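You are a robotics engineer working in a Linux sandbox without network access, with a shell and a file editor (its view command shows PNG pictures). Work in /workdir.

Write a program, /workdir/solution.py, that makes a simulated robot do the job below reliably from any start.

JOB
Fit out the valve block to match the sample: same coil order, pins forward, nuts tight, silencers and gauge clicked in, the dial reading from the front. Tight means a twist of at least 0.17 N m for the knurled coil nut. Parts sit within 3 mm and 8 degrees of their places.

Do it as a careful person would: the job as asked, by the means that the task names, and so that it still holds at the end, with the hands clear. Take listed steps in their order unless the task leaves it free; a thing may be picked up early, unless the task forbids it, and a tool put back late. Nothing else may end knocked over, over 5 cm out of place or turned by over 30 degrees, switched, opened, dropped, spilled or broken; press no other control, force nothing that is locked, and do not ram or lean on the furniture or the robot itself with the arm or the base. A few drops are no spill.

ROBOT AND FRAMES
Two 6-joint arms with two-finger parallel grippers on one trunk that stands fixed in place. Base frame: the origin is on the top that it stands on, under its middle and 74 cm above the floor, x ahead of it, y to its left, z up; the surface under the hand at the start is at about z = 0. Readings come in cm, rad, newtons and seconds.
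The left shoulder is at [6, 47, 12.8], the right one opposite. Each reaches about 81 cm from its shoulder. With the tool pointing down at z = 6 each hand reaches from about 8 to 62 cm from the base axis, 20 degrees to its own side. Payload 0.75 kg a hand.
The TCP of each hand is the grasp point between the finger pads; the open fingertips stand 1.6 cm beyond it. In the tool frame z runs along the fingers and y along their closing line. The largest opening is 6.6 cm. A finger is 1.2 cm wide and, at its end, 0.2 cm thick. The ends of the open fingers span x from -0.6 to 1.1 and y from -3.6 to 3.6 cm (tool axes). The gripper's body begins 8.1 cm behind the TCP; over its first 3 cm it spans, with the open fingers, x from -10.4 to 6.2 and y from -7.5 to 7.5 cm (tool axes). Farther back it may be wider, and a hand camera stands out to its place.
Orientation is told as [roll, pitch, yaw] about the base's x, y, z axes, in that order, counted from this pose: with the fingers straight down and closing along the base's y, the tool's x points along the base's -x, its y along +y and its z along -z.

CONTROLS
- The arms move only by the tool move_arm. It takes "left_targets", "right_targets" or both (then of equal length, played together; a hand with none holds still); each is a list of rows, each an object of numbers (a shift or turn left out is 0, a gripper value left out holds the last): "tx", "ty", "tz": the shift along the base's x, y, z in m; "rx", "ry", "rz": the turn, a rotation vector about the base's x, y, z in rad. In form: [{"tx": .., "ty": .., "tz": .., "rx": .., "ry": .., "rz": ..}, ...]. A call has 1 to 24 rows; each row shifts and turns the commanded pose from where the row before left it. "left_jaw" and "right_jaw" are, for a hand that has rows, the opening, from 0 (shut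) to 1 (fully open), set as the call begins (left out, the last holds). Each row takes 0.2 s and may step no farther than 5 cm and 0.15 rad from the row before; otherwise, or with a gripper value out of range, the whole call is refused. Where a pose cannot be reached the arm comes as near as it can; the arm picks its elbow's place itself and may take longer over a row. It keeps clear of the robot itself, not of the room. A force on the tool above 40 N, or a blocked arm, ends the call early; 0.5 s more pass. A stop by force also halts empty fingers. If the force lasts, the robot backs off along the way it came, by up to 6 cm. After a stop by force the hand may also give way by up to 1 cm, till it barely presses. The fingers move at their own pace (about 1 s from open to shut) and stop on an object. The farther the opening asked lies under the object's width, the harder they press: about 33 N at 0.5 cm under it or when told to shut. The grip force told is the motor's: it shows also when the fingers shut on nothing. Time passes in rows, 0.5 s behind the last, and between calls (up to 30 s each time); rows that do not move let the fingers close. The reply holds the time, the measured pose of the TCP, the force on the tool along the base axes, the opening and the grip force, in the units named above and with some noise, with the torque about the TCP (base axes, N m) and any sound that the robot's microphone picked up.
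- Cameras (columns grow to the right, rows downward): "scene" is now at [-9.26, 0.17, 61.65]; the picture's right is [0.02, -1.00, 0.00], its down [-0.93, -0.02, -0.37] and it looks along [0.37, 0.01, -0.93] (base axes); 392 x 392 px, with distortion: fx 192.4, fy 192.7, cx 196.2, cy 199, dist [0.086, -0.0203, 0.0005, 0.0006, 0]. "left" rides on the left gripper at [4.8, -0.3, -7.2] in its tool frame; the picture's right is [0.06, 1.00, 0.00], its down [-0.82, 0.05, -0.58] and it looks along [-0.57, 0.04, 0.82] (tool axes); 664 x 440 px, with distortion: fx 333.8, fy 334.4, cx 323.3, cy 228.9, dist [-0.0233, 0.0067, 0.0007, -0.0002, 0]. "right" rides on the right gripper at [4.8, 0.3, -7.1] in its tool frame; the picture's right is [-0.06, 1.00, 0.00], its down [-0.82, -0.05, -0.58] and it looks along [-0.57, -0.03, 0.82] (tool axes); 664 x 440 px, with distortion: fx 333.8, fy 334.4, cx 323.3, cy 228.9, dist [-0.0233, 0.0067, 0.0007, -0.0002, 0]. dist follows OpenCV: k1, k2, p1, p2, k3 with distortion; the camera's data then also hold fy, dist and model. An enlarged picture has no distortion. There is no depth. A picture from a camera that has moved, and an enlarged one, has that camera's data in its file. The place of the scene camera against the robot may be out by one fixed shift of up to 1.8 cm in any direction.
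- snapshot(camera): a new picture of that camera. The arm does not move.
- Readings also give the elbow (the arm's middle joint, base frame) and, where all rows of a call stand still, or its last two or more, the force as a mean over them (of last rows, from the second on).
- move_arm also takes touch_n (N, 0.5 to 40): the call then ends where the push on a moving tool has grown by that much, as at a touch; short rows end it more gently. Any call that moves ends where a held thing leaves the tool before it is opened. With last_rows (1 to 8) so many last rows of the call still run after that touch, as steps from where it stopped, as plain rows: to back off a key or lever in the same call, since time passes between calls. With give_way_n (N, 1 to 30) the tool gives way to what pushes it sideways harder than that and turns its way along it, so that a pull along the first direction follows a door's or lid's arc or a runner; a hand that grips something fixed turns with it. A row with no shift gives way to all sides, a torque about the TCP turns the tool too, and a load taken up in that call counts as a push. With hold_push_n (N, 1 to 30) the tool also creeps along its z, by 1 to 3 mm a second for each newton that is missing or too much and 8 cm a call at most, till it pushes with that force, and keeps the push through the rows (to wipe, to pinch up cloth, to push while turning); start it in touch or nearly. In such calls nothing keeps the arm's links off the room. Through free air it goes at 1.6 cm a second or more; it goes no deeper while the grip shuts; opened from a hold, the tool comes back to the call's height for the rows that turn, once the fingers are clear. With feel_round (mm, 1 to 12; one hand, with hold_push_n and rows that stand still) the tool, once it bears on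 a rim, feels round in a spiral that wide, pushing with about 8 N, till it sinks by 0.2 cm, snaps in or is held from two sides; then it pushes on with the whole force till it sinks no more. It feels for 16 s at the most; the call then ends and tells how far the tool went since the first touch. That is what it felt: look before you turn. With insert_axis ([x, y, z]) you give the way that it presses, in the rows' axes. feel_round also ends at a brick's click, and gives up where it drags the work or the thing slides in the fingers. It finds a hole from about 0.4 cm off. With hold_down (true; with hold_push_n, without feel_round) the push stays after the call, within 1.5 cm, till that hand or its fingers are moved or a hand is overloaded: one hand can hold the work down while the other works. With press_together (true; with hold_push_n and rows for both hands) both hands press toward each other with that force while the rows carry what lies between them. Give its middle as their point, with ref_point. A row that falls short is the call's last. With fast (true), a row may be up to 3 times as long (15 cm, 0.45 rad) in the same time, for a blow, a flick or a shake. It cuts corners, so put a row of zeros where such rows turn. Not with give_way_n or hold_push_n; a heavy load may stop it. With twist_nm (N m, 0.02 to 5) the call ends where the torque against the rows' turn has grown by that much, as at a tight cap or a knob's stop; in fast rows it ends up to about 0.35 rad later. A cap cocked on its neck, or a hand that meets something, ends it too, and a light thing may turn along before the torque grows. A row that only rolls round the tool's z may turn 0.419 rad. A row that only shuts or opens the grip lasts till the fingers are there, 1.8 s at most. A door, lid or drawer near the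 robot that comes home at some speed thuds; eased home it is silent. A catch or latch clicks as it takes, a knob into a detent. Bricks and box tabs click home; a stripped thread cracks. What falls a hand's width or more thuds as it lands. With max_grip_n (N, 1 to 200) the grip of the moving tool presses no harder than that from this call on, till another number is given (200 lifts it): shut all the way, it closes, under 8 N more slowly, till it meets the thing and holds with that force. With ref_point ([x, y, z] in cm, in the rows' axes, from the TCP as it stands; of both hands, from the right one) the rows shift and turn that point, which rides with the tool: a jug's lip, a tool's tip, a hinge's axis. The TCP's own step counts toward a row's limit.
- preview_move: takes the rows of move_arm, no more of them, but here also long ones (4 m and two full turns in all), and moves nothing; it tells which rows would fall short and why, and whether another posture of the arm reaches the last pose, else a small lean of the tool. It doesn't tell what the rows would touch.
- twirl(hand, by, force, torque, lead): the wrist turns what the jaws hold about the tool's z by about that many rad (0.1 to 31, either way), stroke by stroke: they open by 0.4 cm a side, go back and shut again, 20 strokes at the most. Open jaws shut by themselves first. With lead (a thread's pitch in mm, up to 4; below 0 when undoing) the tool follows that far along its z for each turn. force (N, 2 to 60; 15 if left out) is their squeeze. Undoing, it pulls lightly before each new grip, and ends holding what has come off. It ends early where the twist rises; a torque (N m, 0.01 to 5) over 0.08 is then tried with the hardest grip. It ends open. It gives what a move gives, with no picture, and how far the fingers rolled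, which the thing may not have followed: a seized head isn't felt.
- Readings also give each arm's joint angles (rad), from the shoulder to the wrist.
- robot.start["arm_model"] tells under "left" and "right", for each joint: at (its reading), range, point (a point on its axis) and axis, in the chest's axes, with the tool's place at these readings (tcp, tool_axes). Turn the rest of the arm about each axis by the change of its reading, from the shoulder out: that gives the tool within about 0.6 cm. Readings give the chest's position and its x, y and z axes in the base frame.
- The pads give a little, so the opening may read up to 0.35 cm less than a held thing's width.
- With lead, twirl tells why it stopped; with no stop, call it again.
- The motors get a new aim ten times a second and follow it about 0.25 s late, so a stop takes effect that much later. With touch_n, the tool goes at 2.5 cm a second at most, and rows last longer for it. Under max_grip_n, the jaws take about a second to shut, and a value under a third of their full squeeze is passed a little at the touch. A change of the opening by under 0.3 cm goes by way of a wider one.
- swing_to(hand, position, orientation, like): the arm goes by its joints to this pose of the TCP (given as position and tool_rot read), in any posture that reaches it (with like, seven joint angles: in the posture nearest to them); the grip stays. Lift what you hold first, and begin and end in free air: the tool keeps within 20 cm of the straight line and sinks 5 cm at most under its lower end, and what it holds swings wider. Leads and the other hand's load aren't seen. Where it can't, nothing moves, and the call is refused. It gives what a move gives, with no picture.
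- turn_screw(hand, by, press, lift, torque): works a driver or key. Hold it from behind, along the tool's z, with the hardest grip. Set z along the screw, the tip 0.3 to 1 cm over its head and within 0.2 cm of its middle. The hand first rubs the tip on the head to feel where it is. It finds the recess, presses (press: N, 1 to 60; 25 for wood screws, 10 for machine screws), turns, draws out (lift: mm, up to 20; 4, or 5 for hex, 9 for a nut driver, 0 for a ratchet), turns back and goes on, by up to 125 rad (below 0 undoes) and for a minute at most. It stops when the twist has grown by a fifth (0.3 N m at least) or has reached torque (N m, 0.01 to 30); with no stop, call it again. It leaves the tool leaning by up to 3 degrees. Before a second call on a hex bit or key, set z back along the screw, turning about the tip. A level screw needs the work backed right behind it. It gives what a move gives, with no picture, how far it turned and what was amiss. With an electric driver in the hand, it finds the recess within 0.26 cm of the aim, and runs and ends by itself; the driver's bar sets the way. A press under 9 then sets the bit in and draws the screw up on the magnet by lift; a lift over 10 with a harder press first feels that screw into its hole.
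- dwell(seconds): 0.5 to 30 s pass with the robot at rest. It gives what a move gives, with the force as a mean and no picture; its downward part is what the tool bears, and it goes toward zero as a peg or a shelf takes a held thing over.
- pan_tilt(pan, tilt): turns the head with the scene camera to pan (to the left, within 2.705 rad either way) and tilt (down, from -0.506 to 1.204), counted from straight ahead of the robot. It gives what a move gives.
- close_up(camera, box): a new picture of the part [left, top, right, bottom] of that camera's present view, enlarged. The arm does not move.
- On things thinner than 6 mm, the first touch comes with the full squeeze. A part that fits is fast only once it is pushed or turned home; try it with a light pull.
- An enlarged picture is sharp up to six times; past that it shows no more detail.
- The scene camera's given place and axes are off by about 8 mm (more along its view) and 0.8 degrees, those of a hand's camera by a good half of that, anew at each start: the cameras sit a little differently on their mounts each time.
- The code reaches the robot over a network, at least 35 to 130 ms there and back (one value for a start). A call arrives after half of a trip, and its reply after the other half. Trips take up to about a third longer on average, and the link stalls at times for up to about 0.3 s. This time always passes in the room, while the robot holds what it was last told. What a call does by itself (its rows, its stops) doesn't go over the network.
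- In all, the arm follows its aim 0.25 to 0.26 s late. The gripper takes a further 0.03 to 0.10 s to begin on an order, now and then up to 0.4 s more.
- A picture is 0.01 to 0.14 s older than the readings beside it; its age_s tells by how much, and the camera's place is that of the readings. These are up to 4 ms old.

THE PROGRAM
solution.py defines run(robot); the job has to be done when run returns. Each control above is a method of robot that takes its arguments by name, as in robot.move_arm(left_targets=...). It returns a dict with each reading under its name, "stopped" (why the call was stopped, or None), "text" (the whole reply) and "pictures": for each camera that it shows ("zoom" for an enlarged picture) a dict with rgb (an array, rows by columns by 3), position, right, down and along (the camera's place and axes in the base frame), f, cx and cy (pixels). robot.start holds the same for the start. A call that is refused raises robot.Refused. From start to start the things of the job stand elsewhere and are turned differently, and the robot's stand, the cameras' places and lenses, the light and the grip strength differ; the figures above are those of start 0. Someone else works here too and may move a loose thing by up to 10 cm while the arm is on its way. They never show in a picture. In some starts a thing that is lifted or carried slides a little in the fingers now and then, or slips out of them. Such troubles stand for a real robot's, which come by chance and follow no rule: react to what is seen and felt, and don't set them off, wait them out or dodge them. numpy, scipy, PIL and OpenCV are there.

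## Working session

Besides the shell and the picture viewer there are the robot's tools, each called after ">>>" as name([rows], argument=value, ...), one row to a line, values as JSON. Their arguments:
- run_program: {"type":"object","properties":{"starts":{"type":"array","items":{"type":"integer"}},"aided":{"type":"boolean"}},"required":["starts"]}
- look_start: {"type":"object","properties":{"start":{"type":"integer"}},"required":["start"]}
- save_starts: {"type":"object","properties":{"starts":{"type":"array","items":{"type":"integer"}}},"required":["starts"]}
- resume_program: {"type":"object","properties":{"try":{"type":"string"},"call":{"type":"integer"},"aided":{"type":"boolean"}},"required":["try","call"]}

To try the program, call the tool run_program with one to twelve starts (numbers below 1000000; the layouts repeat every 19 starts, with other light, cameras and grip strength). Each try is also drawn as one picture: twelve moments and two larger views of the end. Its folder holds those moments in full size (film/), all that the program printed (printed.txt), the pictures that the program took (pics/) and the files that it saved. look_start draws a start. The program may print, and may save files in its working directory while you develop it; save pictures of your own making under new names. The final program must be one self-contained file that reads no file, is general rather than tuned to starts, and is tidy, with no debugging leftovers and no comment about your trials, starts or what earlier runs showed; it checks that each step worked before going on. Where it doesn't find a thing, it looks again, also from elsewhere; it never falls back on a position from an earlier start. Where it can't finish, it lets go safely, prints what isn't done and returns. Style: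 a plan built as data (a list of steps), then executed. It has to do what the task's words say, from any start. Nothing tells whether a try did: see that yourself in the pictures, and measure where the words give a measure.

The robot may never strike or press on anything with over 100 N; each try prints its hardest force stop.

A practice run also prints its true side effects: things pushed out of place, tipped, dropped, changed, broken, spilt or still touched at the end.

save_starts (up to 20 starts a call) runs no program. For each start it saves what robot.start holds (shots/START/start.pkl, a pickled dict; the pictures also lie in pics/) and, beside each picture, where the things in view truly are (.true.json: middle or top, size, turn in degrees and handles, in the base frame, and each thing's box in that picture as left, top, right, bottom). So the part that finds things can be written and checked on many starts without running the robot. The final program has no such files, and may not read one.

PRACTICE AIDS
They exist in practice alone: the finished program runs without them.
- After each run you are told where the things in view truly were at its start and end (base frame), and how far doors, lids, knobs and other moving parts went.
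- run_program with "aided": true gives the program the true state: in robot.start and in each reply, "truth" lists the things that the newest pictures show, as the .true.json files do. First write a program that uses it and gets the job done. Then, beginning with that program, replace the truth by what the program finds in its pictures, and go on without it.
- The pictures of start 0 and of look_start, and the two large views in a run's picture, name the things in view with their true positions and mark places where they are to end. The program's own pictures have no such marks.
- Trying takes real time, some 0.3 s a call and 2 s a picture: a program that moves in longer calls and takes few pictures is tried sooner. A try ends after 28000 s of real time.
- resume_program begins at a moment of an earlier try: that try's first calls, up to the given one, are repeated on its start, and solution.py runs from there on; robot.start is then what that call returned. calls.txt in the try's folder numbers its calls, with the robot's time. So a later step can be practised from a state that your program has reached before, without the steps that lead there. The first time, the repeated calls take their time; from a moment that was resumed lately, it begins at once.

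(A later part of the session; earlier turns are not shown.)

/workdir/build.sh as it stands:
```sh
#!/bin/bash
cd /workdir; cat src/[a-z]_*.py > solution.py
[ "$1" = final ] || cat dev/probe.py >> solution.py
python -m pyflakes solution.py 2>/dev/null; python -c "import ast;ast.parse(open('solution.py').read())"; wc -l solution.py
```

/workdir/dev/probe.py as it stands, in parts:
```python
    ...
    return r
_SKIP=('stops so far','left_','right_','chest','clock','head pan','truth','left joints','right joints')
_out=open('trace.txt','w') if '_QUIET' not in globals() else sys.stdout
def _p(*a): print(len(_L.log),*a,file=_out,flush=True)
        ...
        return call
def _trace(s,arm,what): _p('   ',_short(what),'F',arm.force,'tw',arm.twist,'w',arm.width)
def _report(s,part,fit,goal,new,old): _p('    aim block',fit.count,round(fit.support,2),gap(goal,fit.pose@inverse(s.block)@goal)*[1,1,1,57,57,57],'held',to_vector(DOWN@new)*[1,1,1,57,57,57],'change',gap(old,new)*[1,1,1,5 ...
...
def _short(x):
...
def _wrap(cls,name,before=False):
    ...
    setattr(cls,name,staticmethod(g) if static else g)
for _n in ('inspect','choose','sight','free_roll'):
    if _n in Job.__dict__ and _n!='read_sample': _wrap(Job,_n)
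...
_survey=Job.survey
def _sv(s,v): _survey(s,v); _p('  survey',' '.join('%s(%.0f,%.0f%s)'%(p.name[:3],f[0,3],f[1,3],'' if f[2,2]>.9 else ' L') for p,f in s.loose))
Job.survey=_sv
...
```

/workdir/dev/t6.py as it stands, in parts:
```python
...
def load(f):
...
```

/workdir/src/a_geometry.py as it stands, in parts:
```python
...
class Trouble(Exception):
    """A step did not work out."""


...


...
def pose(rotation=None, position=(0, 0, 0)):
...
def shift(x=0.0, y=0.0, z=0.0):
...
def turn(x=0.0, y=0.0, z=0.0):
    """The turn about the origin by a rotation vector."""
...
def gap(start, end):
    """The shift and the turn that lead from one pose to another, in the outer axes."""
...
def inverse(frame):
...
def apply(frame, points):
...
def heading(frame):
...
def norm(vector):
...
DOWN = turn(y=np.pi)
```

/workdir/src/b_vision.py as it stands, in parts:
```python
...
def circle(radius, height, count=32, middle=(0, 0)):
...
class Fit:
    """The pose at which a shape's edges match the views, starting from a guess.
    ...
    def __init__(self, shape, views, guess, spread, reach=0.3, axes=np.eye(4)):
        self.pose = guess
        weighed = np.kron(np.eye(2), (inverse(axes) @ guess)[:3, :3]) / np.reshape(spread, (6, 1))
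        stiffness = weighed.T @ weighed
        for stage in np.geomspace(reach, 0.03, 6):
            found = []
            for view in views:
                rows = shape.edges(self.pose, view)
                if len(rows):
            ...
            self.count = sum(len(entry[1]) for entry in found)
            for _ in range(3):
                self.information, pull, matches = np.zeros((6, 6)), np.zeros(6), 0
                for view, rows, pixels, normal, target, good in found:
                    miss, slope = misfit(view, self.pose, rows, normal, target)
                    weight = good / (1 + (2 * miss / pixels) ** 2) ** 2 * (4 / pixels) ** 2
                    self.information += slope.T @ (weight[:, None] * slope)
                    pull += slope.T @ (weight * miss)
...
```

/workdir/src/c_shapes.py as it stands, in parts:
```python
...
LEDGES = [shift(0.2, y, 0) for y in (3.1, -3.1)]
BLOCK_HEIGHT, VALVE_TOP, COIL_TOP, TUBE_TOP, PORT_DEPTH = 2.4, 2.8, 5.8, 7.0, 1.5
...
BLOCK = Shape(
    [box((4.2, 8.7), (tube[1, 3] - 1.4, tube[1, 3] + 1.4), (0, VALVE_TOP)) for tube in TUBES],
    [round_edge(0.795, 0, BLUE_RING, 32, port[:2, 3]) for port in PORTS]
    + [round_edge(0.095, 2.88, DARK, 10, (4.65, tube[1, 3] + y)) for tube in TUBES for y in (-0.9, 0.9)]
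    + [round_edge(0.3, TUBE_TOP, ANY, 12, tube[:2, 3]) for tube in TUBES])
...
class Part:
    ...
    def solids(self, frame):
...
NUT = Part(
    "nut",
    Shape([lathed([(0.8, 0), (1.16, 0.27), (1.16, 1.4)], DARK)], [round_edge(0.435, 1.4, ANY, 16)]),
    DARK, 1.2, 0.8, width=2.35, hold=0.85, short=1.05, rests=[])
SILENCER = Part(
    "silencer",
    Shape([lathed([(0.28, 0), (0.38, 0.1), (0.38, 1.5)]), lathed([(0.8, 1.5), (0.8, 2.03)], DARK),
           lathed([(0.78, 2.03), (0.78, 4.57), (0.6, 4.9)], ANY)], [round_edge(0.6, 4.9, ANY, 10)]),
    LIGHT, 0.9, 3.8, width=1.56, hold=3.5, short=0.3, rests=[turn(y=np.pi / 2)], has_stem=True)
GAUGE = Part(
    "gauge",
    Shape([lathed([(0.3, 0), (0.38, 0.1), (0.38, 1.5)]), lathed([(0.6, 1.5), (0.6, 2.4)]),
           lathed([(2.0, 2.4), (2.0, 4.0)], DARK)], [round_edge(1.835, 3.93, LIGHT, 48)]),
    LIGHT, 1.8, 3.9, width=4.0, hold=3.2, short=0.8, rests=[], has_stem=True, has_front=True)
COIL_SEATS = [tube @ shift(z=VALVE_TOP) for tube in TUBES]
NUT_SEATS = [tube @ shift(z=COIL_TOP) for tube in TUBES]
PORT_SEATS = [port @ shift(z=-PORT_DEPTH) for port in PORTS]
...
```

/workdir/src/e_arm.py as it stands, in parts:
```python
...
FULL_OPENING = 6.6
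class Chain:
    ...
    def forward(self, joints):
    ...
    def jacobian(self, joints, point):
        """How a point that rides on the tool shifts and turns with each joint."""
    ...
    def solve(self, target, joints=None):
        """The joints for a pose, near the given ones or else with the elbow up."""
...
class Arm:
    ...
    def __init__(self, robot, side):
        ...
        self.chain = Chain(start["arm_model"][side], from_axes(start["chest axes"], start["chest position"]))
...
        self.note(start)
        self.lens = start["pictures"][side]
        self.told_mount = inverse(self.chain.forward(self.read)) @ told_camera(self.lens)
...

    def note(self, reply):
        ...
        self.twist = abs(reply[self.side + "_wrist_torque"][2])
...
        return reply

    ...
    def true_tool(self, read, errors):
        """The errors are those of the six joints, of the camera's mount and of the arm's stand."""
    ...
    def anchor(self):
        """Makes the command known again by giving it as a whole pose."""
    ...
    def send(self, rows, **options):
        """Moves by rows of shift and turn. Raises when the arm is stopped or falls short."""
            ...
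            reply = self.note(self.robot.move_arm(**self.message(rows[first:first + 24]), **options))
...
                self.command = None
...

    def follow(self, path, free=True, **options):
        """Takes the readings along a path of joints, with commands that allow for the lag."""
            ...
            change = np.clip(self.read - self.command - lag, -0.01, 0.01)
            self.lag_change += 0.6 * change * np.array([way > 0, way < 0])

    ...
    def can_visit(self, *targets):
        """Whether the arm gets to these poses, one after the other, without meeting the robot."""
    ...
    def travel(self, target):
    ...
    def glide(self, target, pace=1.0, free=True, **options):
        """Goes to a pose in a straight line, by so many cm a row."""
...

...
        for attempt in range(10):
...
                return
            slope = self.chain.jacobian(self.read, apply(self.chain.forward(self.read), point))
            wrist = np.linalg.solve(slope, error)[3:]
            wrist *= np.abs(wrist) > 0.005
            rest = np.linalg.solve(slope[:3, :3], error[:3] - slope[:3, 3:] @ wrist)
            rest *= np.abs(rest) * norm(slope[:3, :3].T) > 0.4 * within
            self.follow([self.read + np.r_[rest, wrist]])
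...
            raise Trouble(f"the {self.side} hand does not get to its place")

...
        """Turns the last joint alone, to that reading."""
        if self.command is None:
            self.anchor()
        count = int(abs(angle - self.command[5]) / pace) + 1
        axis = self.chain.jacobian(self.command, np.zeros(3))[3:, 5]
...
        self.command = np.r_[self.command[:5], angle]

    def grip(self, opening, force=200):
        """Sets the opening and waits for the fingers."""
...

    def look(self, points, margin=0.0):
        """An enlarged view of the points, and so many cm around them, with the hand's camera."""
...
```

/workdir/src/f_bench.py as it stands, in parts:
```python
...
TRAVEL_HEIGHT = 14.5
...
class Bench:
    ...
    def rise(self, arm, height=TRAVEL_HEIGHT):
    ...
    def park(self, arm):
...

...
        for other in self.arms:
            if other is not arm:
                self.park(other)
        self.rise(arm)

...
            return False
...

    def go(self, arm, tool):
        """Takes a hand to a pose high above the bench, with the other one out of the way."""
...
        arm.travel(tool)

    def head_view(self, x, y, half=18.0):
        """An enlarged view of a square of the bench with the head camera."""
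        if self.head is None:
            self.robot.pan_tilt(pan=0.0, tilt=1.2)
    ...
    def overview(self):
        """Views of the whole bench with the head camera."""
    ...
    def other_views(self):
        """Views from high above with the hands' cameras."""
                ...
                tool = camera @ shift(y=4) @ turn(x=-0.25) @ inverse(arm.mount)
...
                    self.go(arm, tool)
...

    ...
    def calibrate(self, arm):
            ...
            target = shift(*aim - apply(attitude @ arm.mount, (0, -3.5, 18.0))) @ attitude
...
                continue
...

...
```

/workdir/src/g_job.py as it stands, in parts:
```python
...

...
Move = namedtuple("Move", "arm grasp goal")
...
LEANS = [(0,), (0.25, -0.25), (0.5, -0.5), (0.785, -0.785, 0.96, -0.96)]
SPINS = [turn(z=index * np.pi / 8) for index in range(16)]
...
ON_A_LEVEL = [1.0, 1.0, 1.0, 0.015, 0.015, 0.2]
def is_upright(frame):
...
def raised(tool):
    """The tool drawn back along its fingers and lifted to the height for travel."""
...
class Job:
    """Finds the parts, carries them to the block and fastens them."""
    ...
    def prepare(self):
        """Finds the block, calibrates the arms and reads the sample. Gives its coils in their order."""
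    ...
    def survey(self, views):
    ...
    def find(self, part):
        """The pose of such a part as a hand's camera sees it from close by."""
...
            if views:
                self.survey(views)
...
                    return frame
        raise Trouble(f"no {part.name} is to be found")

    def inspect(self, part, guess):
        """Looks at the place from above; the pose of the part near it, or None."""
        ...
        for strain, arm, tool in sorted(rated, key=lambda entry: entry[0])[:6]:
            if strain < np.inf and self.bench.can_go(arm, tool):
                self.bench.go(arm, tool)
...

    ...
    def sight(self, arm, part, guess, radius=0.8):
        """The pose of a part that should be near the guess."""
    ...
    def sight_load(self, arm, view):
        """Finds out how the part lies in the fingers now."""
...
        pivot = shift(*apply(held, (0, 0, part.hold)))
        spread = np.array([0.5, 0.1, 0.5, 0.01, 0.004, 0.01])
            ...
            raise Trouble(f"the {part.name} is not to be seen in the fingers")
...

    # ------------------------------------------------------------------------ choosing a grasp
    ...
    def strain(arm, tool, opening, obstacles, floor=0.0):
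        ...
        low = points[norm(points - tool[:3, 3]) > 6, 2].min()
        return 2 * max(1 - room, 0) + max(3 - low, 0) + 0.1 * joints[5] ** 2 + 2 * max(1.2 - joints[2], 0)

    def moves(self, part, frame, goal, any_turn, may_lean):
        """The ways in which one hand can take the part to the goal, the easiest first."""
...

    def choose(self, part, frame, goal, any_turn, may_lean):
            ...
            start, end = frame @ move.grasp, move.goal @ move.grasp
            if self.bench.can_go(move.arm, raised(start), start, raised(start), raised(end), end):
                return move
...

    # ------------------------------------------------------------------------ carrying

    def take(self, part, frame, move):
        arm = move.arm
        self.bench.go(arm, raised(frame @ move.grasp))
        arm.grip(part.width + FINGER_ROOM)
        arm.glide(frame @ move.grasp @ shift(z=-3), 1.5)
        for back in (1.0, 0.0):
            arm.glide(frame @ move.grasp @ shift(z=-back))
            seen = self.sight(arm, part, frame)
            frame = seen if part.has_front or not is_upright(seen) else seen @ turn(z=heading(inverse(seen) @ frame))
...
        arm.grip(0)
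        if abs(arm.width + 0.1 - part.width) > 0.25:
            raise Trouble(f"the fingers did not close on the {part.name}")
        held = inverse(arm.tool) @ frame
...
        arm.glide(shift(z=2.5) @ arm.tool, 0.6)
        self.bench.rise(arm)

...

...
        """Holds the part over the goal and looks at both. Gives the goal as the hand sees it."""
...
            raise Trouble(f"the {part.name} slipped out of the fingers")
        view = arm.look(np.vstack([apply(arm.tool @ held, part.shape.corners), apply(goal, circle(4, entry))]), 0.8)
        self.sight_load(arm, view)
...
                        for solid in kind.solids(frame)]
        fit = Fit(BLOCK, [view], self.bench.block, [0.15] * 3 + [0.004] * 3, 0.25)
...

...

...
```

>>> run_program(starts=[0], aided=true)

```text
start 0: the program ran to its end; ended at 81 s after 82 calls; force stops 0; side effects: none; picture: runs/014_start0/film.png
truly, at the start (base frame, cm): green valve coil middle [16.2, 23.6, 2.3], turned -46.0 degrees; orange valve coil middle [19.1, 19.5, 2.3], turned -60.0 degrees; blue valve coil middle [13.1, 27.9, 2.3], turned -50.0 degrees; knurled coil nut middle [8.2, 24.4, 1.5], turned -54.0 degrees; knurled coil nut middle [11.2, 20.2, 1.5], turned -54.0 degrees; knurled coil nut middle [12.4, 15.7, 1.5], turned 4.0 degrees; silencer middle [26.7, -20.9, 3.2], turned -106.0 degrees; silencer middle [25.5, -25.2, 3.2], turned -106.0 degrees; pressure gauge middle [23.9, -31.0, 2.7], turned -106.0 degrees; kit board middle [24.6, -26.5, 1.1], turned -106.0 degrees; kit board middle [13.7, 21.9, 0.4], turned -54.0 degrees; green parts bin middle [55.5, -33.0, 3.8], turned -88.0 degrees
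truly, at the end (base frame, cm): green valve coil middle [16.2, 23.6, 2.3], turned -46.0 degrees; orange valve coil middle [19.1, 19.5, 2.3], turned -60.0 degrees; blue valve coil middle [13.1, 27.9, 2.3], turned -50.0 degrees; knurled coil nut middle [8.2, 24.4, 1.5], turned -54.0 degrees; knurled coil nut middle [11.2, 20.2, 1.5], turned -54.0 degrees; knurled coil nut middle [12.4, 15.7, 1.5], turned 4.0 degrees; silencer middle [26.7, -20.9, 3.2], turned -106.0 degrees; silencer middle [25.5, -25.2, 3.2], turned -106.0 degrees; pressure gauge middle [23.9, -31.0, 2.7], turned -106.0 degrees; kit board middle [24.6, -26.5, 1.1], turned -106.0 degrees; kit board middle [13.7, 21.9, 0.4], turned -54.0 degrees; green parts bin middle [55.5, -33.0, 3.8], turned -88.0 degrees
```

```bash
cd /workdir; cat runs/014_start0/trace.txt
```

```text
arrive           0     0     0     0     0     0 | [-0.37  0.11 -0.3 ] [-4.1  9.9 -1.8] 8.4
zero             0    16   -32     0    17     0 | [-0.36  0.09 -0.29] [-4.4 10.1 -1.7] 9.6
zero            -3    12   -22     4     1    -2 | [-0.35  0.08 -0.3 ] [-3.   9.1 -1.3] 10.8
zero            -3    27   -49     4    13    -2 | [-0.34  0.06 -0.3 ] [-3.6  7.6 -1.2] 11.9
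zero            -4    21   -43     4    12    -3 | [-0.34  0.07 -0.29] [-4.   7.7 -1.5] 13.1
dwell          -10    17   -31    22    -9    -8 | [-0.33  0.05 -0.3 ] [-3.5  6.3 -1.2] 15.7
dwell          -10    30   -49    22    -4    -8 | [-0.32  0.03 -0.32] [-3.2  6.  -0.3] 18.4
radial 1        -9    88  -152    16     5    -7 | [-0.25 -0.11 -0.33] [-5.6 12.1 -2.7] 19.4
radial 1       -10    97  -169    16    13    -8 | [-0.24 -0.12 -0.33] [-5.3 10.6 -3.4] 20.4
radial 1       -10    97  -169    16    13    -8 | [-0.24 -0.12 -0.33] [-4.6 10.7 -2.6] 21.4
radial 1       -10   177  -334    16    98    12 | [-0.2  -0.22 -0.28] [-4.9 13.8 -3.6] 22.4
radial 1       -11   220  -416    16   137    11 | [-0.17 -0.27 -0.27] [-6.1 12.4 -3.8] 23.3
radial 1       -11   270  -512    16   184    11 | [-0.14 -0.33 -0.26] [-6.  11.9 -4. ] 24.3
radial 1       -13   309  -595    16   227     9 | [-0.11 -0.37 -0.23] [-4.8 12.7 -3.4] 25.3
radial 1       -13   316  -608    16   233    10 | [-0.11 -0.38 -0.23] [-5.5 11.5 -2.9] 26.3
radial -1      -13   316  -608    16   233    10 | [-0.11 -0.38 -0.23] [-4.7 10.5 -3.4] 27.3
radial -1      -13   314  -597    16   225    10 | [-0.11 -0.38 -0.25] [-0.9  0.6  1.5] 28.3
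radial -1      -13   313  -592    16   221    10 | [-0.11 -0.38 -0.26] [-0.4  1.2  1. ] 29.2
radial -1      -13   298  -513     4   206     8 | [-0.13 -0.28 -0.41] [ 2.4 -6.3  2.6] 30.2
radial -1       -7   287  -342     2   100     3 | [-0.18 -0.23 -0.86] [ 2.9 -8.3  1.6] 31.2
radial -1       -7   287  -342     2   100     3 | [-0.18 -0.23 -0.86] [ 3.4 -8.1  3.3] 32.2
radial -1      -14   320  -288    18    75     7 | [-0.19 -0.19 -1.2 ] [ 3.9 -9.7  2.7] 33.2
radial -1      -12   302  -258    13    50     9 | [-0.19 -0.19 -1.19] [ 3.1 -6.5  0.6] 34.2
tang           -17   268  -141    24    15     5 | [-0.24 -0.07 -1.35] [ 3.4 -5.  -0.2] 35.1
tang           -18   258  -106    23   -10     4 | [-0.24 -0.06 -1.4 ] [  6.3 -12.9   1.6] 36.1
tang           -18   259  -115    23    -2     4 | [-0.24 -0.06 -1.38] [ 3.3 -6.9 -0.1] 37.1
tang           -19   263  -125    23     4     2 | [-0.23 -0.06 -1.37] [  5.  -10.2   1.5] 38.1
tang           -21   245  -100    28   -13     1 | [-0.23 -0.05 -1.35] [ 4.5 -8.9  2.3] 39.1
tang           -21   246  -104    28    -9     1 | [-0.23 -0.05 -1.34] [ 5.  -9.6  0.9] 40.1
cmd   -34    17  -302    34    74    38
swing          -21   247  -109    28    -5     1 | [-0.23 -0.05 -1.33] [  2.8 -10.    1.1] 40.9
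j2 -272        -22   241  -102    28    -6     0 | [-0.23 -0.04 -1.32] [  6.  -12.7   2.4] 41.7
j2 -242        -19   245  -159    16    74    51 | [-0.25  0.02 -1.17] [-2.8  5.3 -3.4] 42.5
j2 -212        -22   227  -129    21    53    50 | [-0.25  0.03 -1.16] [-0.3 -0.2 -0.9] 43.3
j2 -182        -19   238   -74     9    37    51 | [-0.27  0.09 -1.38] [  4.6 -10.4   3. ] 44.0
j2 -152        -22   256   -98    19    69    48 | [-0.28  0.11 -1.41] [-2.2  3.6 -2.7] 44.8
j2 -122        -23   251   -91    19    68    48 | [-0.28  0.12 -1.4 ] [ 1.7 -5.4  1.1] 45.6
j2 -92         -24   246    -6    23    77    46 | [-0.35  0.27 -1.62] [-2.   4.4 -2.1] 46.4
j2 -122        -15   242   -23     9    80    54 | [-0.36  0.24 -1.55] [-2.7  6.8 -3.3] 47.2
j2 -152        -23   230   -58    17   109    46 | [-0.33  0.25 -1.38] [-3.4  7.2 -3.2] 48.0
j2 -182        -26   228   -61    53   108    47 | [-0.38  0.22 -1.36] [-2.1  4.3 -2.3] 48.8
j2 -212        -12   228   -65    39    95    60 | [-0.41  0.17 -1.35] [-2.2  3.9 -2.9] 49.5
j2 -242        -24   257  -198    58   130    51 | [-0.32  0.04 -1.12] [-3.4  6.6 -3.4] 50.4
j2 -272        -22   240  -170    46    49    52 | [-0.26 -0.06 -1.11] [ 4.  -9.5  1.9] 51.1
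j2 -302        -22   246  -177    46    50    53 | [-0.26 -0.07 -1.12] [ 0.2 -0.7 -1.4] 51.9
j1 97          -20   225  -125    36    -7    53 | [-0.24 -0.09 -1.16] [ 1.2 -3.2  0.4] 52.7
j1 177         -22   221  -119    36   -10    51 | [-0.23 -0.08 -1.16] [ 1.6 -4.2  1.7] 53.5
j1 257         -30   271  -127    29   -11    42 | [-0.17 -0.07 -1.41] [-3.   7.2 -1. ] 54.3
j1 337         -27   335   -94    55   -20    46 | [-0.25 -0.06 -1.86] [-3.   6.5  0.7] 55.1
j1 417         -26   531  -239    40   109    44 | [-0.24 -0.03 -2.5 ] [-4.8 12.  -2.4] 55.9
j1 497         -32   544  -234    25    74    37 | [-0.16 -0.06 -2.59] [-0.8  2.4  0.8] 56.7
j1 577         -26   601  -179    33    19    42 | [-0.2  -0.08 -3.07] [-1.1  2.   2. ] 57.5
j1 497         -30   629  -213    38    61    37 | [-0.2  -0.05 -3.12] [-0.7 -0.3 -0.4] 58.3
j1 417         -30   636  -229    38    70    38 | [-0.2  -0.06 -3.11] [-3.2  6.  -2.3] 59.1
j1 337         -28   618  -200    28    32    39 | [-0.18 -0.08 -3.1 ] [  4.7 -10.8   1.2] 59.9
j1 257         -29   615  -214    32    41    39 | [-0.18 -0.09 -3.04] [  7.4 -16.8   1.5] 60.7
j1 177         -27   625  -312    33   129    41 | [-0.19 -0.09 -2.8 ] [ 1.3 -4.  -1.9] 61.5
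j1 97          -26   519  -279    51   111    45 | [-0.23 -0.1  -2.32] [  4.9 -11.   -1.3] 62.3
j1 17          -32   354  -181    46    45    41 | [-0.2  -0.06 -1.7 ] [  6.9 -15.    2.2] 63.1
j4 103         -26   351  -172    29    75    44 | [-0.23  0.01 -1.71] [ 0.   0.5 -3.1] 63.9
j4 133         -29   327  -139    37    47    42 | [-0.23  0.01 -1.68] [ 3.4 -6.8 -0.5] 64.7
j4 163         -28   359  -214    37    91    44 | [-0.22 -0.03 -1.63] [ 3.5 -6.5 -2.1] 65.5
j4 193         -31   323  -253    45   246    41 | [-0.32  0.19 -1.31] [-1.7  3.7 -3. ] 66.3
j4 163         -27   303  -224    35   210    44 | [-0.31  0.17 -1.29] [ 1.  -2.3 -1.3] 67.0
j4 133         -27   324  -254    27   139    45 | [-0.22  0.   -1.32] [  5.7 -13.2   2.1] 67.8
j4 103         -29   305  -219    36   105    44 | [-0.22 -0.01 -1.32] [  5.8 -12.3   2.7] 68.6
j4 73          -29   306  -228    36   113    44 | [-0.22 -0.01 -1.3 ] [ 0.4 -2.2 -1.4] 69.4
j0 -13         -29   307  -233    36   117    44 | [-0.22 -0.01 -1.29] [ 2.8 -5.1  0.6] 70.2
j0 6           -24   327  -296    22   143    68 | [-0.2  -0.06 -1.21] [-0.7  3.  -2.4] 71.0
j0 26            5   302  -262    38    97    59 | [-0.36 -0.17 -1.18] [  4.8 -11.3   2.5] 71.8
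j0 46           11   300  -258    29    91    53 | [-0.37 -0.18 -1.18] [ 3.5 -9.   1.6] 72.6
j0 66           35   327  -268    30    96    57 | [-0.49 -0.24 -1.3 ] [  5.9 -11.6   2.6] 73.4
j0 46           35   328  -272    30   100    57 | [-0.49 -0.24 -1.29] [ 0.2 -1.3 -1. ] 74.2
j0 26           39   292  -209    20    46    60 | [-0.49 -0.24 -1.28] [ 2.7 -8.   0.4] 74.9
j0 6            40   300  -230    19    60    41 | [-0.49 -0.25 -1.26] [ 1.3 -2.5 -1.8] 75.7
j0 -13          31   273  -168    19    24    32 | [-0.46 -0.2  -1.3 ] [  5.7 -12.2   1.8] 76.5
j0 -33         -16   310  -243    55    78    19 | [-0.28 -0.14 -1.28] [ 3.6 -9.5  1.3] 77.3
zero           -19   287  -210    64    50    17 | [-0.28 -0.14 -1.25] [ 0.8 -0.6 -0.9] 78.5
zero           -24   267  -187    64    47    12 | [-0.27 -0.1  -1.21] [ 1.  -1.3 -1. ] 79.7
zero           -26   272  -206    64    61    10 | [-0.26 -0.1  -1.18] [ 0.2 -2.1 -1.4] 80.9
```

```bash
cd /workdir; python - <<'E'
s=open('src/e_arm.py').read()
a=s.index("    def settle("); b=s.index("    def roll(")
s=s[:a]+'''    def settle(self, target, point=(0, 0, 0), within=0.04, leeway=0.3):
        """Corrects the pose until a point of the tool is in its place, with some leeway in height."""
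        for attempt in range(10):
            error = np.r_[apply(target, point) - apply(self.tool, point), gap(self.tool, target)[3:]]
            error[2] *= abs(error[2]) > leeway
            if norm(error * (1, 1, 1, 3, 3, 3)) < within * (1.2 + 0.12 * attempt):
                return
            slope = self.chain.jacobian(self.read, apply(self.chain.forward(self.read), point))
            wrist = np.linalg.solve(slope, error)[3:]
            wrist *= np.abs(wrist) > 0.005
            rest = np.linalg.solve(slope[:3, :3], error[:3] - slope[:3, 3:] @ wrist)
            rest *= np.abs(rest) * norm(slope[:3, :3].T) > 0.4 * within
            self.follow([self.read + np.r_[rest, wrist]])
        error = apply(target, point) - apply(self.tool, point)
        if norm(error[:2]) > 0.3 or abs(error[2]) > leeway + 0.4:
            raise Trouble(f"the {self.side} hand does not get to its place")

'''+s[b:]
a=s.index("    def roll("); b=s.index("    def grip(")
s=s[:a]+'''    def roll(self, angle, pace=0.4, **options):
        """Turns the last joint alone, to that reading."""
        if self.command is None:
            self.anchor()
        count = int(abs(angle - self.command[5]) / pace) + 1
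        axis = self.chain.jacobian(self.command, np.zeros(3))[3:, 5]
        self.send([np.r_[0, 0, 0, axis * (angle - self.command[5]) / count]] * count + [np.zeros(6)], **options)
        self.command = np.r_[self.command[:5], angle]

'''+s[b:]
s=s.replace('''            if reply["stopped"] or "out of reach" in reply["text"]:
                self.command = None
                raise Trouble(f"the {self.side} arm was stopped: {reply['stopped'] or 'out of reach'}")
''','''            if reply["stopped"] or ("out of reach" in reply["text"] and np.any(rows)):
                self.command = None
                raise Stopped(f"the {self.side} arm was stopped: {reply['stopped'] or 'out of reach'}")
''')
s=s.replace('''        self.text = reply["text"]
''','''        self.heard += " ".join(line for line in reply["text"].splitlines() if line.startswith("heard"))
''').replace('''        self.note(start)
''','''        self.heard = ""
        self.note(start)
''')
s=s.replace("self.lag_change += 0.7 * change","self.lag_change += 0.6 * change")
open('src/e_arm.py','w').write(s)
s=open('src/a_geometry.py').read()
s=s.replace('''    """A step did not work out."""
''','''    """A step did not work out."""


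class Stopped(Trouble):
    """A move ended early."""
''')
open('src/a_geometry.py','w').write(s)
s=open('src/f_bench.py').read()
s=s.replace('''    def go(self, arm, tool):
        """Takes a hand to a pose high above the bench, with the other one out of the way."""
        for other in self.arms:
            if other is not arm:
                self.park(other)
        self.rise(arm)
        arm.travel(tool)
''','''    def make_way(self, arm):
        for other in self.arms:
            if other is not arm:
                self.park(other)
        self.rise(arm)

    def can_go(self, arm, *tools):
        if not all(map(arm.reaches, tools)):
            return False
        self.make_way(arm)
        return arm.can_visit(*tools)

    def go(self, arm, tool):
        """Takes a hand to a pose high above the bench, with the other one out of the way."""
        self.make_way(arm)
        arm.travel(tool)
''').replace("if arm.can_visit(tool):","if self.can_go(arm, tool):").replace("if not arm.can_visit(target):","if not self.can_go(arm, target):")
open('src/f_bench.py','w').write(s)

s=open('src/g_job.py').read()
s=s.replace('Step = namedtuple("Step", "name part seat entry fasten")','Step = namedtuple("Step", "name action part seat after")')
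s=s.replace("FEEL_AROUND = [(0, 0), (0.12, 0), (-0.12, 0), (0, 0.12), (0, -0.12), (0.25, 0), (-0.25, 0)]","FEEL_AROUND = [(0, 0), (0, 0), (0.13, 0), (-0.13, 0), (0, 0.13), (0, -0.13)]")
s=s.replace("strain < np.inf and arm.can_visit(raised(arm.tool), tool)","strain < np.inf and self.bench.can_go(arm, tool)")
s=s.replace("move.arm.can_visit(raised(move.arm.tool), raised(start), start, raised(start), raised(end), end)","self.bench.can_go(move.arm, raised(start), start, raised(start), raised(end), end)")
s=s.replace("max(0.9 - joints[2], 0)","2 * max(1.2 - joints[2], 0)")
s=s.replace('''            for _ in range(3):
                index = next((index for index, entry in enumerate(self.loose) if entry[0] is part), None)
                frame = index is not None and self.inspect(*self.loose.pop(index))
                if frame is not None and frame is not False:
                    return frame
''','''            for entry in [entry for entry in self.loose if entry[0] is part][:3]:
                self.loose = [other for other in self.loose if other is not entry]
                frame = self.inspect(*entry)
                if frame is not None:
                    return frame
''')
s=s.replace("        part, held = self.load\n        pivot","        part, held = self.load.part, self.load.held\n        pivot").replace("        self.load = part, inverse(arm.tool) @ frame\n","        self.load = self.load._replace(held=inverse(arm.tool) @ frame)\n")
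s=s.replace('Move = namedtuple("Move", "arm grasp goal")','Move = namedtuple("Move", "arm grasp goal")\nLoad = namedtuple("Load", "arm part held origin")')
a=s.index("    # ------------------------------------------------------------------------ carrying")
s=s[:a]+'''    # ------------------------------------------------------------------------ carrying

    def take(self, part, frame, move):
        arm = move.arm
        self.bench.go(arm, raised(frame @ move.grasp))
        arm.grip(part.width + FINGER_ROOM)
        arm.glide(frame @ move.grasp @ shift(z=-3), 1.5)
        for back in (1.0, 0.0):
            arm.glide(frame @ move.grasp @ shift(z=-back))
            seen = self.sight(arm, part, frame)
            frame = seen if part.has_front or not is_upright(seen) else seen @ turn(z=heading(inverse(seen) @ frame))
        arm.settle(frame @ move.grasp, within=0.07, leeway=0.15)
        arm.grip(0)
        if abs(arm.width + 0.1 - part.width) > 0.25:
            raise Trouble(f"the fingers did not close on the {part.name}")
        held = inverse(arm.tool) @ frame
        self.load = Load(arm, part, shift(y=-held[1, 3]) @ held, frame)
        arm.glide(shift(z=2.5) @ arm.tool, 0.6)
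        self.bench.rise(arm)

    def holds(self):
        return self.load is not None and self.load.arm.width > self.load.part.width - 0.6

    def aim(self, goal, entry):
        """Holds the part over the goal and looks at both. Gives the goal as the hand sees it."""
        arm, part, held, _ = self.load
        arm.glide(shift(z=entry + (4.0 if part is GAUGE else 2.2)) @ goal @ inverse(held))
        if not self.holds():
            raise Trouble(f"the {part.name} slipped out of the fingers")
        view = arm.look(np.vstack([apply(arm.tool @ held, part.shape.corners), apply(goal, circle(4, entry))]), 0.8)
        self.sight_load(arm, view)
        view.blinds += [(solid, 0.15) for kind, frame in self.fitted + [(part, arm.tool @ self.load.held)]
                        for solid in kind.solids(frame)]
        fit = Fit(BLOCK, [view], self.bench.block, [0.15] * 3 + [0.004] * 3, 0.25)
        self.bench.report(part, fit, goal, self.load.held, held)
        return fit.pose @ inverse(self.bench.block) @ goal if fit.support > 0.7 and fit.count > 15 else goal

    def put(self, goal, entry):
        """Lowers the part until it has entered its hole or tube, which begins that far above the goal.

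        Gives the pose of the tool with the part at the goal.
        """
        arm = self.load.arm
        over = shift(z=entry + 2.2) @ goal @ inverse(self.load.held)
        self.bench.go(arm, shift(z=max(TRAVEL_HEIGHT - over[2, 3], 0)) @ over)
        for offset in FEEL_AROUND:
            seated = self.aim(goal, entry) @ inverse(self.load.held)
            seated = shift(*arm.tool[:2, :2] @ offset) @ seated
            arm.glide(shift(z=entry + 0.45) @ seated, 0.6)
            arm.settle(shift(z=entry + 0.45) @ seated, self.load.held[:3, 3])
            for depth in (0.8, 1.1):
                arm.glide(shift(z=max(entry - depth, -0.3)) @ seated, 0.3, free=False)
                self.bench.trace(arm, ('enter', depth, gap(seated, arm.tool)[:3]))
                if gap(seated, arm.tool)[2] < max(entry - min(0.45, 0.22 * entry), 0.2):
                    return seated
                if arm.force[2] > 9:
                    break
        raise Trouble(f"the {self.load.part.name} does not go into its place")

    def lower(self, seated):
        """Goes on down until the part rests."""
        arm = self.load.arm
        for depth in (0.1, 0.4):
            arm.glide(shift(z=-depth) @ seated, 0.5, free=False)
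            if gap(seated, arm.tool)[2] < 0.1 or arm.force[2] > 8:
                break

    def let_go(self, arm):
        self.load = None
        arm.grip(min(arm.width + FINGER_ROOM, FULL_OPENING))
        arm.glide(arm.tool @ shift(z=-3), 0.8)
        self.bench.rise(arm)

    def bring(self, step, entry):
        """Takes a part to its seat, by way of a resting place if no one hand can. The hand holds on."""
        part, block = step.part, self.bench.block
        frame, seat = self.find(part), block @ step.seat
        last_leg = not part.has_front, part.has_stem
        move = self.choose(part, frame, seat, *last_leg)
        if move is None:
            frame = self.rest_between(part, frame, seat, last_leg)
            move = self.choose(part, frame, seat, *last_leg)
        if move is None:
            raise Trouble(f"neither hand can take the {part.name} on")
        self.take(part, frame, move)
        return self.put(move.goal, entry)

    def rest_between(self, part, frame, seat, last_leg):
        """Sets the part down on the block where a hand can take it on to the seat. Gives its pose."""
        for place in PORT_SEATS if part.has_stem else LEDGES:
            place = self.bench.block @ place
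            free = all(norm(gap(place, other)[:2]) > 3 for _, other in self.fitted + self.loose)
            if free and any(self.moves(part, place, seat, *last_leg)):
                move = self.choose(part, frame, place, part.is_round, True)
                if move:
                    self.take(part, frame, move)
                    self.lower(self.put(move.goal, PORT_DEPTH * part.has_stem))
                    self.let_go(move.arm)
                    return self.sight(move.arm, part, move.goal)
        raise Trouble(f"neither hand can take the {part.name} to its place")

    def recover(self):
        """Sets down what is held, gets the hands clear and forgets where the loose parts were."""
        if self.holds():
            origin = self.load.origin
            try:
                self.lower(self.put(origin, PORT_DEPTH * (self.load.part.has_stem and is_upright(origin))))
            except Trouble as trouble:
                print(f"While setting the {self.load.part.name} down: {trouble}")
        self.load, self.loose = None, []
        for arm in self.bench.arms:
            if arm.tool[2, 3] < TRAVEL_HEIGHT + 2:
                self.let_go(arm)

    # ------------------------------------------------------------------------ the steps

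    def confirm(self, arm, step, above=(-0.15, 0.15)):
        """Checks that the part stands at its seat, and takes note of it."""
        seat = self.bench.block @ step.seat
        self.fitted = [entry for entry in self.fitted if norm(gap(entry[1], seat)[:3]) > 1]
        frame = self.sight(arm, step.part, shift(z=np.mean(above)) @ seat)
        error = gap(seat, frame)
        self.bench.trace(arm, ('check', step.name, error))
        turned = step.part.has_front and abs(error[5]) > np.radians(6)
        if norm(error[:2]) > 0.2 or not above[0] < error[2] < above[1] or norm(error[3:5]) > 0.08 or turned:
            raise Trouble(f"the {step.part.name} does not sit right")
        self.fitted.append((step.part, seat))

    def slide_on(self, step):
        self.lower(self.bring(step, TUBE_TOP - VALVE_TOP))
        arm = self.load.arm
        self.let_go(arm)
        self.confirm(arm, step, (-0.2, 0.2))

    def start_nut(self, step):
        self.bring(step, TUBE_TOP - COIL_TOP)
        arm = self.load.arm
        self.let_go(arm)
        self.confirm(arm, step, (-0.2, 1.0))

    def free_roll(self, arm):
        """The readings between which the last joint can turn where the tool is."""
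        free = []
        for end in (-2.8, 2.8):
            for angle in np.linspace(end, arm.read[5], 8):
                sweep = np.linspace(arm.read, np.r_[arm.read[:5], angle], 5)
                if arm.can_visit(*[arm.true_tool(joints, arm.errors) for joints in sweep]):
                    break
            free.append(angle)
        return free

    def tighten(self, step):
        axis = shift(*(self.bench.block @ step.seat)[:3, 3]) @ shift(z=NUT.hold + NUT.short + 0.15)
        rated = [(self.strain(arm, axis @ spin @ DOWN, NUT_OPENING, self.fixed), arm, axis @ spin @ DOWN)
                 for arm in self.bench.arms for spin in SPINS]
        for strain, arm, tool in sorted(rated, key=lambda entry: entry[0]):
            if strain < np.inf and self.bench.can_go(arm, raised(tool), tool):
                break
        else:
            raise Trouble("neither hand reaches the nut")
        self.bench.go(arm, raised(tool))
        arm.grip(NUT_OPENING)
        arm.glide(tool, 0.8)
        clockwise = int(np.sign(arm.chain.axes[5] @ arm.chain.tool[:3, 2]))
        first, last = self.free_roll(arm)[::clockwise]

        def take_hold(force):
            arm.roll(first)
            arm.settle(axis @ turn(z=heading(arm.tool @ DOWN)) @ DOWN, within=0.06, leeway=0.22)
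            arm.grip(0, force)
            if abs(arm.width + 0.07 - NUT.width) > 0.2:
                raise Trouble("the fingers did not close on the nut")

        for _ in range(int(MOST_TURNS * 2 * np.pi / max(abs(last - first), 1.0))):
            take_hold(15)
            try:
                arm.roll(last, 0.3, twist_nm=0.09)
                resists = arm.twist > 0.13
            except Stopped:
                resists = True
            self.bench.trace(arm, ('stroke', resists, arm.read[5], gap(axis, arm.tool)[:3]))
            arm.grip(NUT_OPENING)
            if resists:
                take_hold(28)
                for _ in range(8):
                    arm.roll(arm.command[5] + 0.07 * clockwise)
                    self.bench.trace(arm, ('tighten', gap(axis, arm.tool)[:3]))
                    if arm.twist >= TIGHT:
                        self.let_go(arm)
                        return self.confirm(arm, step, (-0.3, 0.2))
                arm.grip(NUT_OPENING)
        raise Trouble("the nut does not get tight")

    def click_in(self, step):
        seated = self.bring(step, PORT_DEPTH)
        arm = self.load.arm
        arm.heard = ""
        for depth in np.arange(0, 1.6, 0.25):
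            arm.glide(shift(z=-depth) @ seated, 0.3, free=False)
            self.bench.trace(arm, ('push', depth, gap(seated, arm.tool)[:3]))
            if "snap" in arm.heard or arm.force[2] > 22:
                break
        self.let_go(arm)
        if "snap" not in arm.heard.split("pop")[-1]:
            raise Trouble(f"the {step.part.name} has not clicked in")
        self.confirm(arm, step, (-0.2, 0.15))

    def perform(self, step):
        """Tries a step until it has worked, a few times at most."""
        for _ in range(4):
            try:
                step.action(self, step)
                return True
            except (Trouble, self.bench.robot.Refused) as trouble:
                print(f"{step.name}: {trouble}")
                self.recover()
        return False


def make_plan(coils):
    sides = ("left", "middle", "right")
    plan = [Step(f"{side} coil on", Job.slide_on, part, seat, None)
            for side, part, seat in zip(sides, coils, COIL_SEATS)]
    for side, seat in zip(sides, NUT_SEATS):
        plan += [Step(f"{side} nut on", Job.start_nut, NUT, seat, f"{side} coil on"),
                 Step(f"{side} nut tight", Job.tighten, NUT, seat, f"{side} nut on")]
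    return plan + [Step("left silencer in", Job.click_in, SILENCER, PORT_SEATS[0], None),
                   Step("right silencer in", Job.click_in, SILENCER, PORT_SEATS[2], None),
                   Step("gauge in", Job.click_in, GAUGE, PORT_SEATS[1], None)]


def run(robot):
    job = Job(robot)
    undone = []
    for step in make_plan(job.prepare()):
        if step.after in undone or not job.perform(step):
            undone.append(step.name)
    for arm in job.bench.arms:
        job.bench.park(arm)
    print("Not done: " + ", ".join(undone) if undone else "Done.")
'''
s=s.replace("FINGER_ROOM = 1.5\n","FINGER_ROOM, NUT_OPENING = 1.5, 4.2\nMOST_TURNS, TIGHT = 11, 0.27\n")
s=s.replace('''        for views in ([], self.bench.overview(), self.bench.other_views()):
            views = list(views)
            if views:
                self.survey(views)
''','''        for views in (None, self.bench.overview(), self.bench.other_views()):
            if views:
                self.survey(views)
''')
open('src/g_job.py','w').write(s)
s=open('dev/probe.py').read()
s=s.replace("_SKIP=('left_',","_SKIP=('stops so far','left_',").replace("'put','free_roll','read_sample'","'free_roll'")
s=s.replace("def _trace(s,arm,what): _p('   ',what,","def _trace(s,arm,what): _p('   ',_short(what),")
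s=s.replace("_p('  survey',[(p.name,f[:2,3].round(1).tolist(),round(f[2,2])) for p,f in s.loose]); _p('  block',_short(s.bench.block),'shift',s.bench.head_shift)","_p('  survey',' '.join('%s(%.0f,%.0f%s)'%(p.name[:3],f[0,3],f[1,3],'' if f[2,2]>.9 else ' L') for p,f in s.loose))")
s=s.replace("_wrap(Job,'perform',True)","_wrap(Job,'perform',True); _wrap(Job,'recover',True)\n_print=print\ndef print(*a,**k):\n    _print(*a,**k)\n    if 'file' not in k: _p('PRINT',*a)")
open('dev/probe.py','w').write(s)
E
./build.sh
```

```text
1384 solution.py
```

>>> run_program(starts=[0,12,16,4], aided=true)

```text
start 0: the program ran to its end; ended at 1049 s after 572 calls; force stops 0; side effects: none; picture: runs/015_start0/film.png
truly, at the start (base frame, cm): green valve coil middle [16.2, 23.6, 2.3], turned -46.0 degrees; orange valve coil middle [19.1, 19.5, 2.3], turned -60.0 degrees; blue valve coil middle [13.1, 27.9, 2.3], turned -50.0 degrees; knurled coil nut middle [8.2, 24.4, 1.5], turned -54.0 degrees; knurled coil nut middle [11.2, 20.2, 1.5], turned -54.0 degrees; knurled coil nut middle [12.4, 15.7, 1.5], turned 4.0 degrees; silencer middle [26.7, -20.9, 3.2], turned -106.0 degrees; silencer middle [25.5, -25.2, 3.2], turned -106.0 degrees; pressure gauge middle [23.9, -31.0, 2.7], turned -106.0 degrees; kit board middle [24.6, -26.5, 1.1], turned -106.0 degrees; kit board middle [13.7, 21.9, 0.4], turned -54.0 degrees; green parts bin middle [55.5, -33.0, 3.8], turned -88.0 degrees
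truly, at the end (base frame, cm): green valve coil middle [27.9, 2.2, 6.7], turned -87.0 degrees; orange valve coil middle [27.9, -3.0, 6.7], turned -90.0 degrees; blue valve coil middle [27.9, -8.2, 6.7], turned -90.0 degrees; knurled coil nut middle [28.5, 2.2, 8.9], turned 23.0 degrees; knurled coil nut middle [28.5, -3.0, 8.9], turned -56.0 degrees; knurled coil nut middle [28.5, -8.2, 8.9], turned -108.0 degrees; silencer middle [21.9, 3.2, 3.4], turned -134.0 degrees; silencer middle [21.9, -9.2, 3.4], turned -109.0 degrees; pressure gauge middle [21.9, -3.0, 2.9], turned -95.0 degrees; kit board middle [24.6, -26.5, 1.1], turned -106.0 degrees; green parts bin middle [55.5, -33.0, 3.8], turned -88.0 degrees; kit board middle [13.1, 21.9, 0.4], turned -54.0 degrees
Done.
calls 572 real 1340 cpu 84

start 12: the program ran to its end; ended at 1305 s after 808 calls; force stops 0; side effects: none; picture: runs/015_start12/film.png
truly, at the start (base frame, cm): green valve coil middle [6.6, 25.2, 2.3], turned -66.0 degrees; orange valve coil middle [8.0, 20.3, 2.3], turned -80.0 degrees; blue valve coil middle [5.2, 30.2, 2.3], turned -70.0 degrees; knurled coil nut middle [-0.2, 30.4, 1.5], turned 90.0 degrees; knurled coil nut middle [0.8, 23.6, 1.5], turned -74.0 degrees; knurled coil nut middle [2.2, 18.6, 1.5], turned -74.0 degrees; silencer middle [12.5, -10.4, 0.8], turned 126.0 degrees; silencer middle [15.9, -19.5, 3.2], turned -88.0 degrees; pressure gauge middle [16.1, -25.5, 2.7], turned -88.0 degrees; green parts bin middle [45.5, -28.0, 3.8], turned -88.0 degrees; kit board middle [3.7, 24.4, 0.4], turned -74.0 degrees; kit board middle [15.5, -21.0, 1.1], turned -88.0 degrees
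truly, at the end (base frame, cm): green valve coil middle [17.9, 7.2, 6.7], turned -91.0 degrees; orange valve coil middle [17.9, 2.0, 6.7], turned -90.0 degrees; blue valve coil middle [5.4, 30.0, 2.3], turned -70.0 degrees; knurled coil nut middle [18.5, 2.0, 8.9], turned -132.0 degrees; knurled coil nut middle [18.5, 7.2, 8.9], turned -34.0 degrees; knurled coil nut middle [2.6, 18.4, 1.5], turned -74.0 degrees; silencer middle [11.9, -4.2, 3.4], turned 70.0 degrees; silencer middle [18.0, -20.3, 3.2], turned -100.0 degrees; pressure gauge middle [11.9, 2.0, 2.9], turned -95.0 degrees; green parts bin middle [45.5, -28.0, 3.8], turned -88.0 degrees; kit board middle [17.3, -21.7, 1.1], turned -100.0 degrees; kit board middle [4.0, 24.2, 0.4], turned -74.0 degrees
middle coil on: the coil does not sit right
right coil on: neither hand can take the coil to its place
right coil on: neither hand can take the coil to its place
right coil on: neither hand can take the coil to its place
right coil on: neither hand can take the coil to its place
left silencer in: the silencer is not where it was
left silencer in: the silencer is not where it was
left silencer in: the silencer is not where it was
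left silencer in: the silencer has not clicked in
Not done: right coil on, right nut on, right nut tight, left silencer in
calls 808 real 1754 cpu 283

start 16: the program ran to its end; ended at 1324 s after 748 calls; force stops 0; side effects: none; picture: runs/015_start16/film.png
truly, at the start (base frame, cm): green valve coil middle [9.9, -24.1, 2.3], turned 108.0 degrees; orange valve coil middle [7.4, -19.5, 2.3], turned 48.0 degrees; blue valve coil middle [10.8, -29.2, 2.3], turned 104.0 degrees; knurled coil nut middle [16.7, -28.3, 1.5], turned 100.0 degrees; knurled coil nut middle [16.6, -21.8, 1.5], turned 81.0 degrees; knurled coil nut middle [15.0, -18.0, 1.5], turned 100.0 degrees; silencer middle [29.0, 15.9, 3.2], turned 104.0 degrees; silencer middle [27.9, 20.3, 3.2], turned 104.0 degrees; pressure gauge middle [10.4, 25.8, 2.0], turned 177.0 degrees; kit board middle [28.0, 21.9, 1.1], turned 104.0 degrees; kit board middle [12.9, -23.6, 0.4], turned 100.0 degrees
truly, at the end (base frame, cm): green valve coil middle [12.1, -2.2, 6.7], turned 90.0 degrees; orange valve coil middle [7.5, -18.2, 2.3], turned 43.0 degrees; blue valve coil middle [12.1, 8.2, 6.7], turned 90.0 degrees; knurled coil nut middle [11.5, -2.2, 8.9], turned 16.0 degrees; knurled coil nut middle [11.5, 8.2, 8.9], turned -61.0 degrees; knurled coil nut middle [15.0, -17.9, 1.5], turned 99.0 degrees; silencer middle [18.1, -3.2, 3.4], turned 66.0 degrees; silencer middle [18.1, 9.2, 3.4], turned 124.0 degrees; pressure gauge middle [18.1, 3.0, 2.9], turned 86.0 degrees; kit board middle [28.0, 21.8, 1.1], turned 105.0 degrees; kit board middle [12.9, -23.5, 0.4], turned 99.0 degrees
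middle coil on: the coil does not go into its place
middle coil on: the coil does not go into its place
middle coil on: neither hand can take the coil to its place
middle coil on: neither hand can take the coil to its place
Not done: middle coil on, middle nut on, middle nut tight
calls 748 real 1708 cpu 195

start 4: the program ran to its end; ended at 1280 s after 749 calls; force stops 0; side effects: none; picture: runs/015_start4/film.png
truly, at the start (base frame, cm): green valve coil middle [20.1, 18.7, 2.3], turned -108.0 degrees; orange valve coil middle [19.6, 11.5, 2.3], turned 33.0 degrees; blue valve coil middle [22.4, 23.4, 2.3], turned -112.0 degrees; knurled coil nut middle [17.0, 26.1, 1.5], turned -116.0 degrees; knurled coil nut middle [14.8, 21.4, 1.5], turned -116.0 degrees; knurled coil nut middle [12.5, 16.7, 1.5], turned -116.0 degrees; silencer middle [32.3, -14.4, 3.2], turned -77.0 degrees; silencer middle [33.4, -18.7, 3.2], turned -77.0 degrees; pressure gauge middle [34.7, -24.6, 2.7], turned -77.0 degrees; kit board middle [33.2, -20.3, 1.1], turned -77.0 degrees; kit board middle [17.5, 20.1, 0.4], turned -116.0 degrees; green parts bin middle [60.5, -28.0, 3.8], turned -88.0 degrees
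truly, at the end (base frame, cm): green valve coil middle [32.9, 7.2, 6.7], turned -90.0 degrees; orange valve coil middle [32.9, 2.0, 6.7], turned -91.0 degrees; blue valve coil middle [32.9, -3.2, 6.7], turned -90.0 degrees; knurled coil nut middle [33.5, 7.2, 8.9], turned -121.0 degrees; knurled coil nut middle [33.5, 2.0, 8.9], turned -42.0 degrees; knurled coil nut middle [33.5, -3.2, 8.9], turned 161.0 degrees; silencer middle [26.9, 8.2, 3.4], turned -73.0 degrees; silencer middle [26.9, -4.2, 3.4], turned -83.0 degrees; pressure gauge middle [26.9, 2.0, 2.9], turned -94.0 degrees; kit board middle [33.2, -20.3, 1.1], turned -77.0 degrees; kit board middle [17.5, 20.1, 0.4], turned -116.0 degrees; green parts bin middle [60.5, -28.0, 3.8], turned -88.0 degrees
middle nut tight: the nut is not where it was
middle nut tight: the nut is not where it was
middle nut tight: the nut is not where it was
middle nut tight: the nut is not where it was
Not done: middle nut tight
calls 749 real 1580 cpu 118
```

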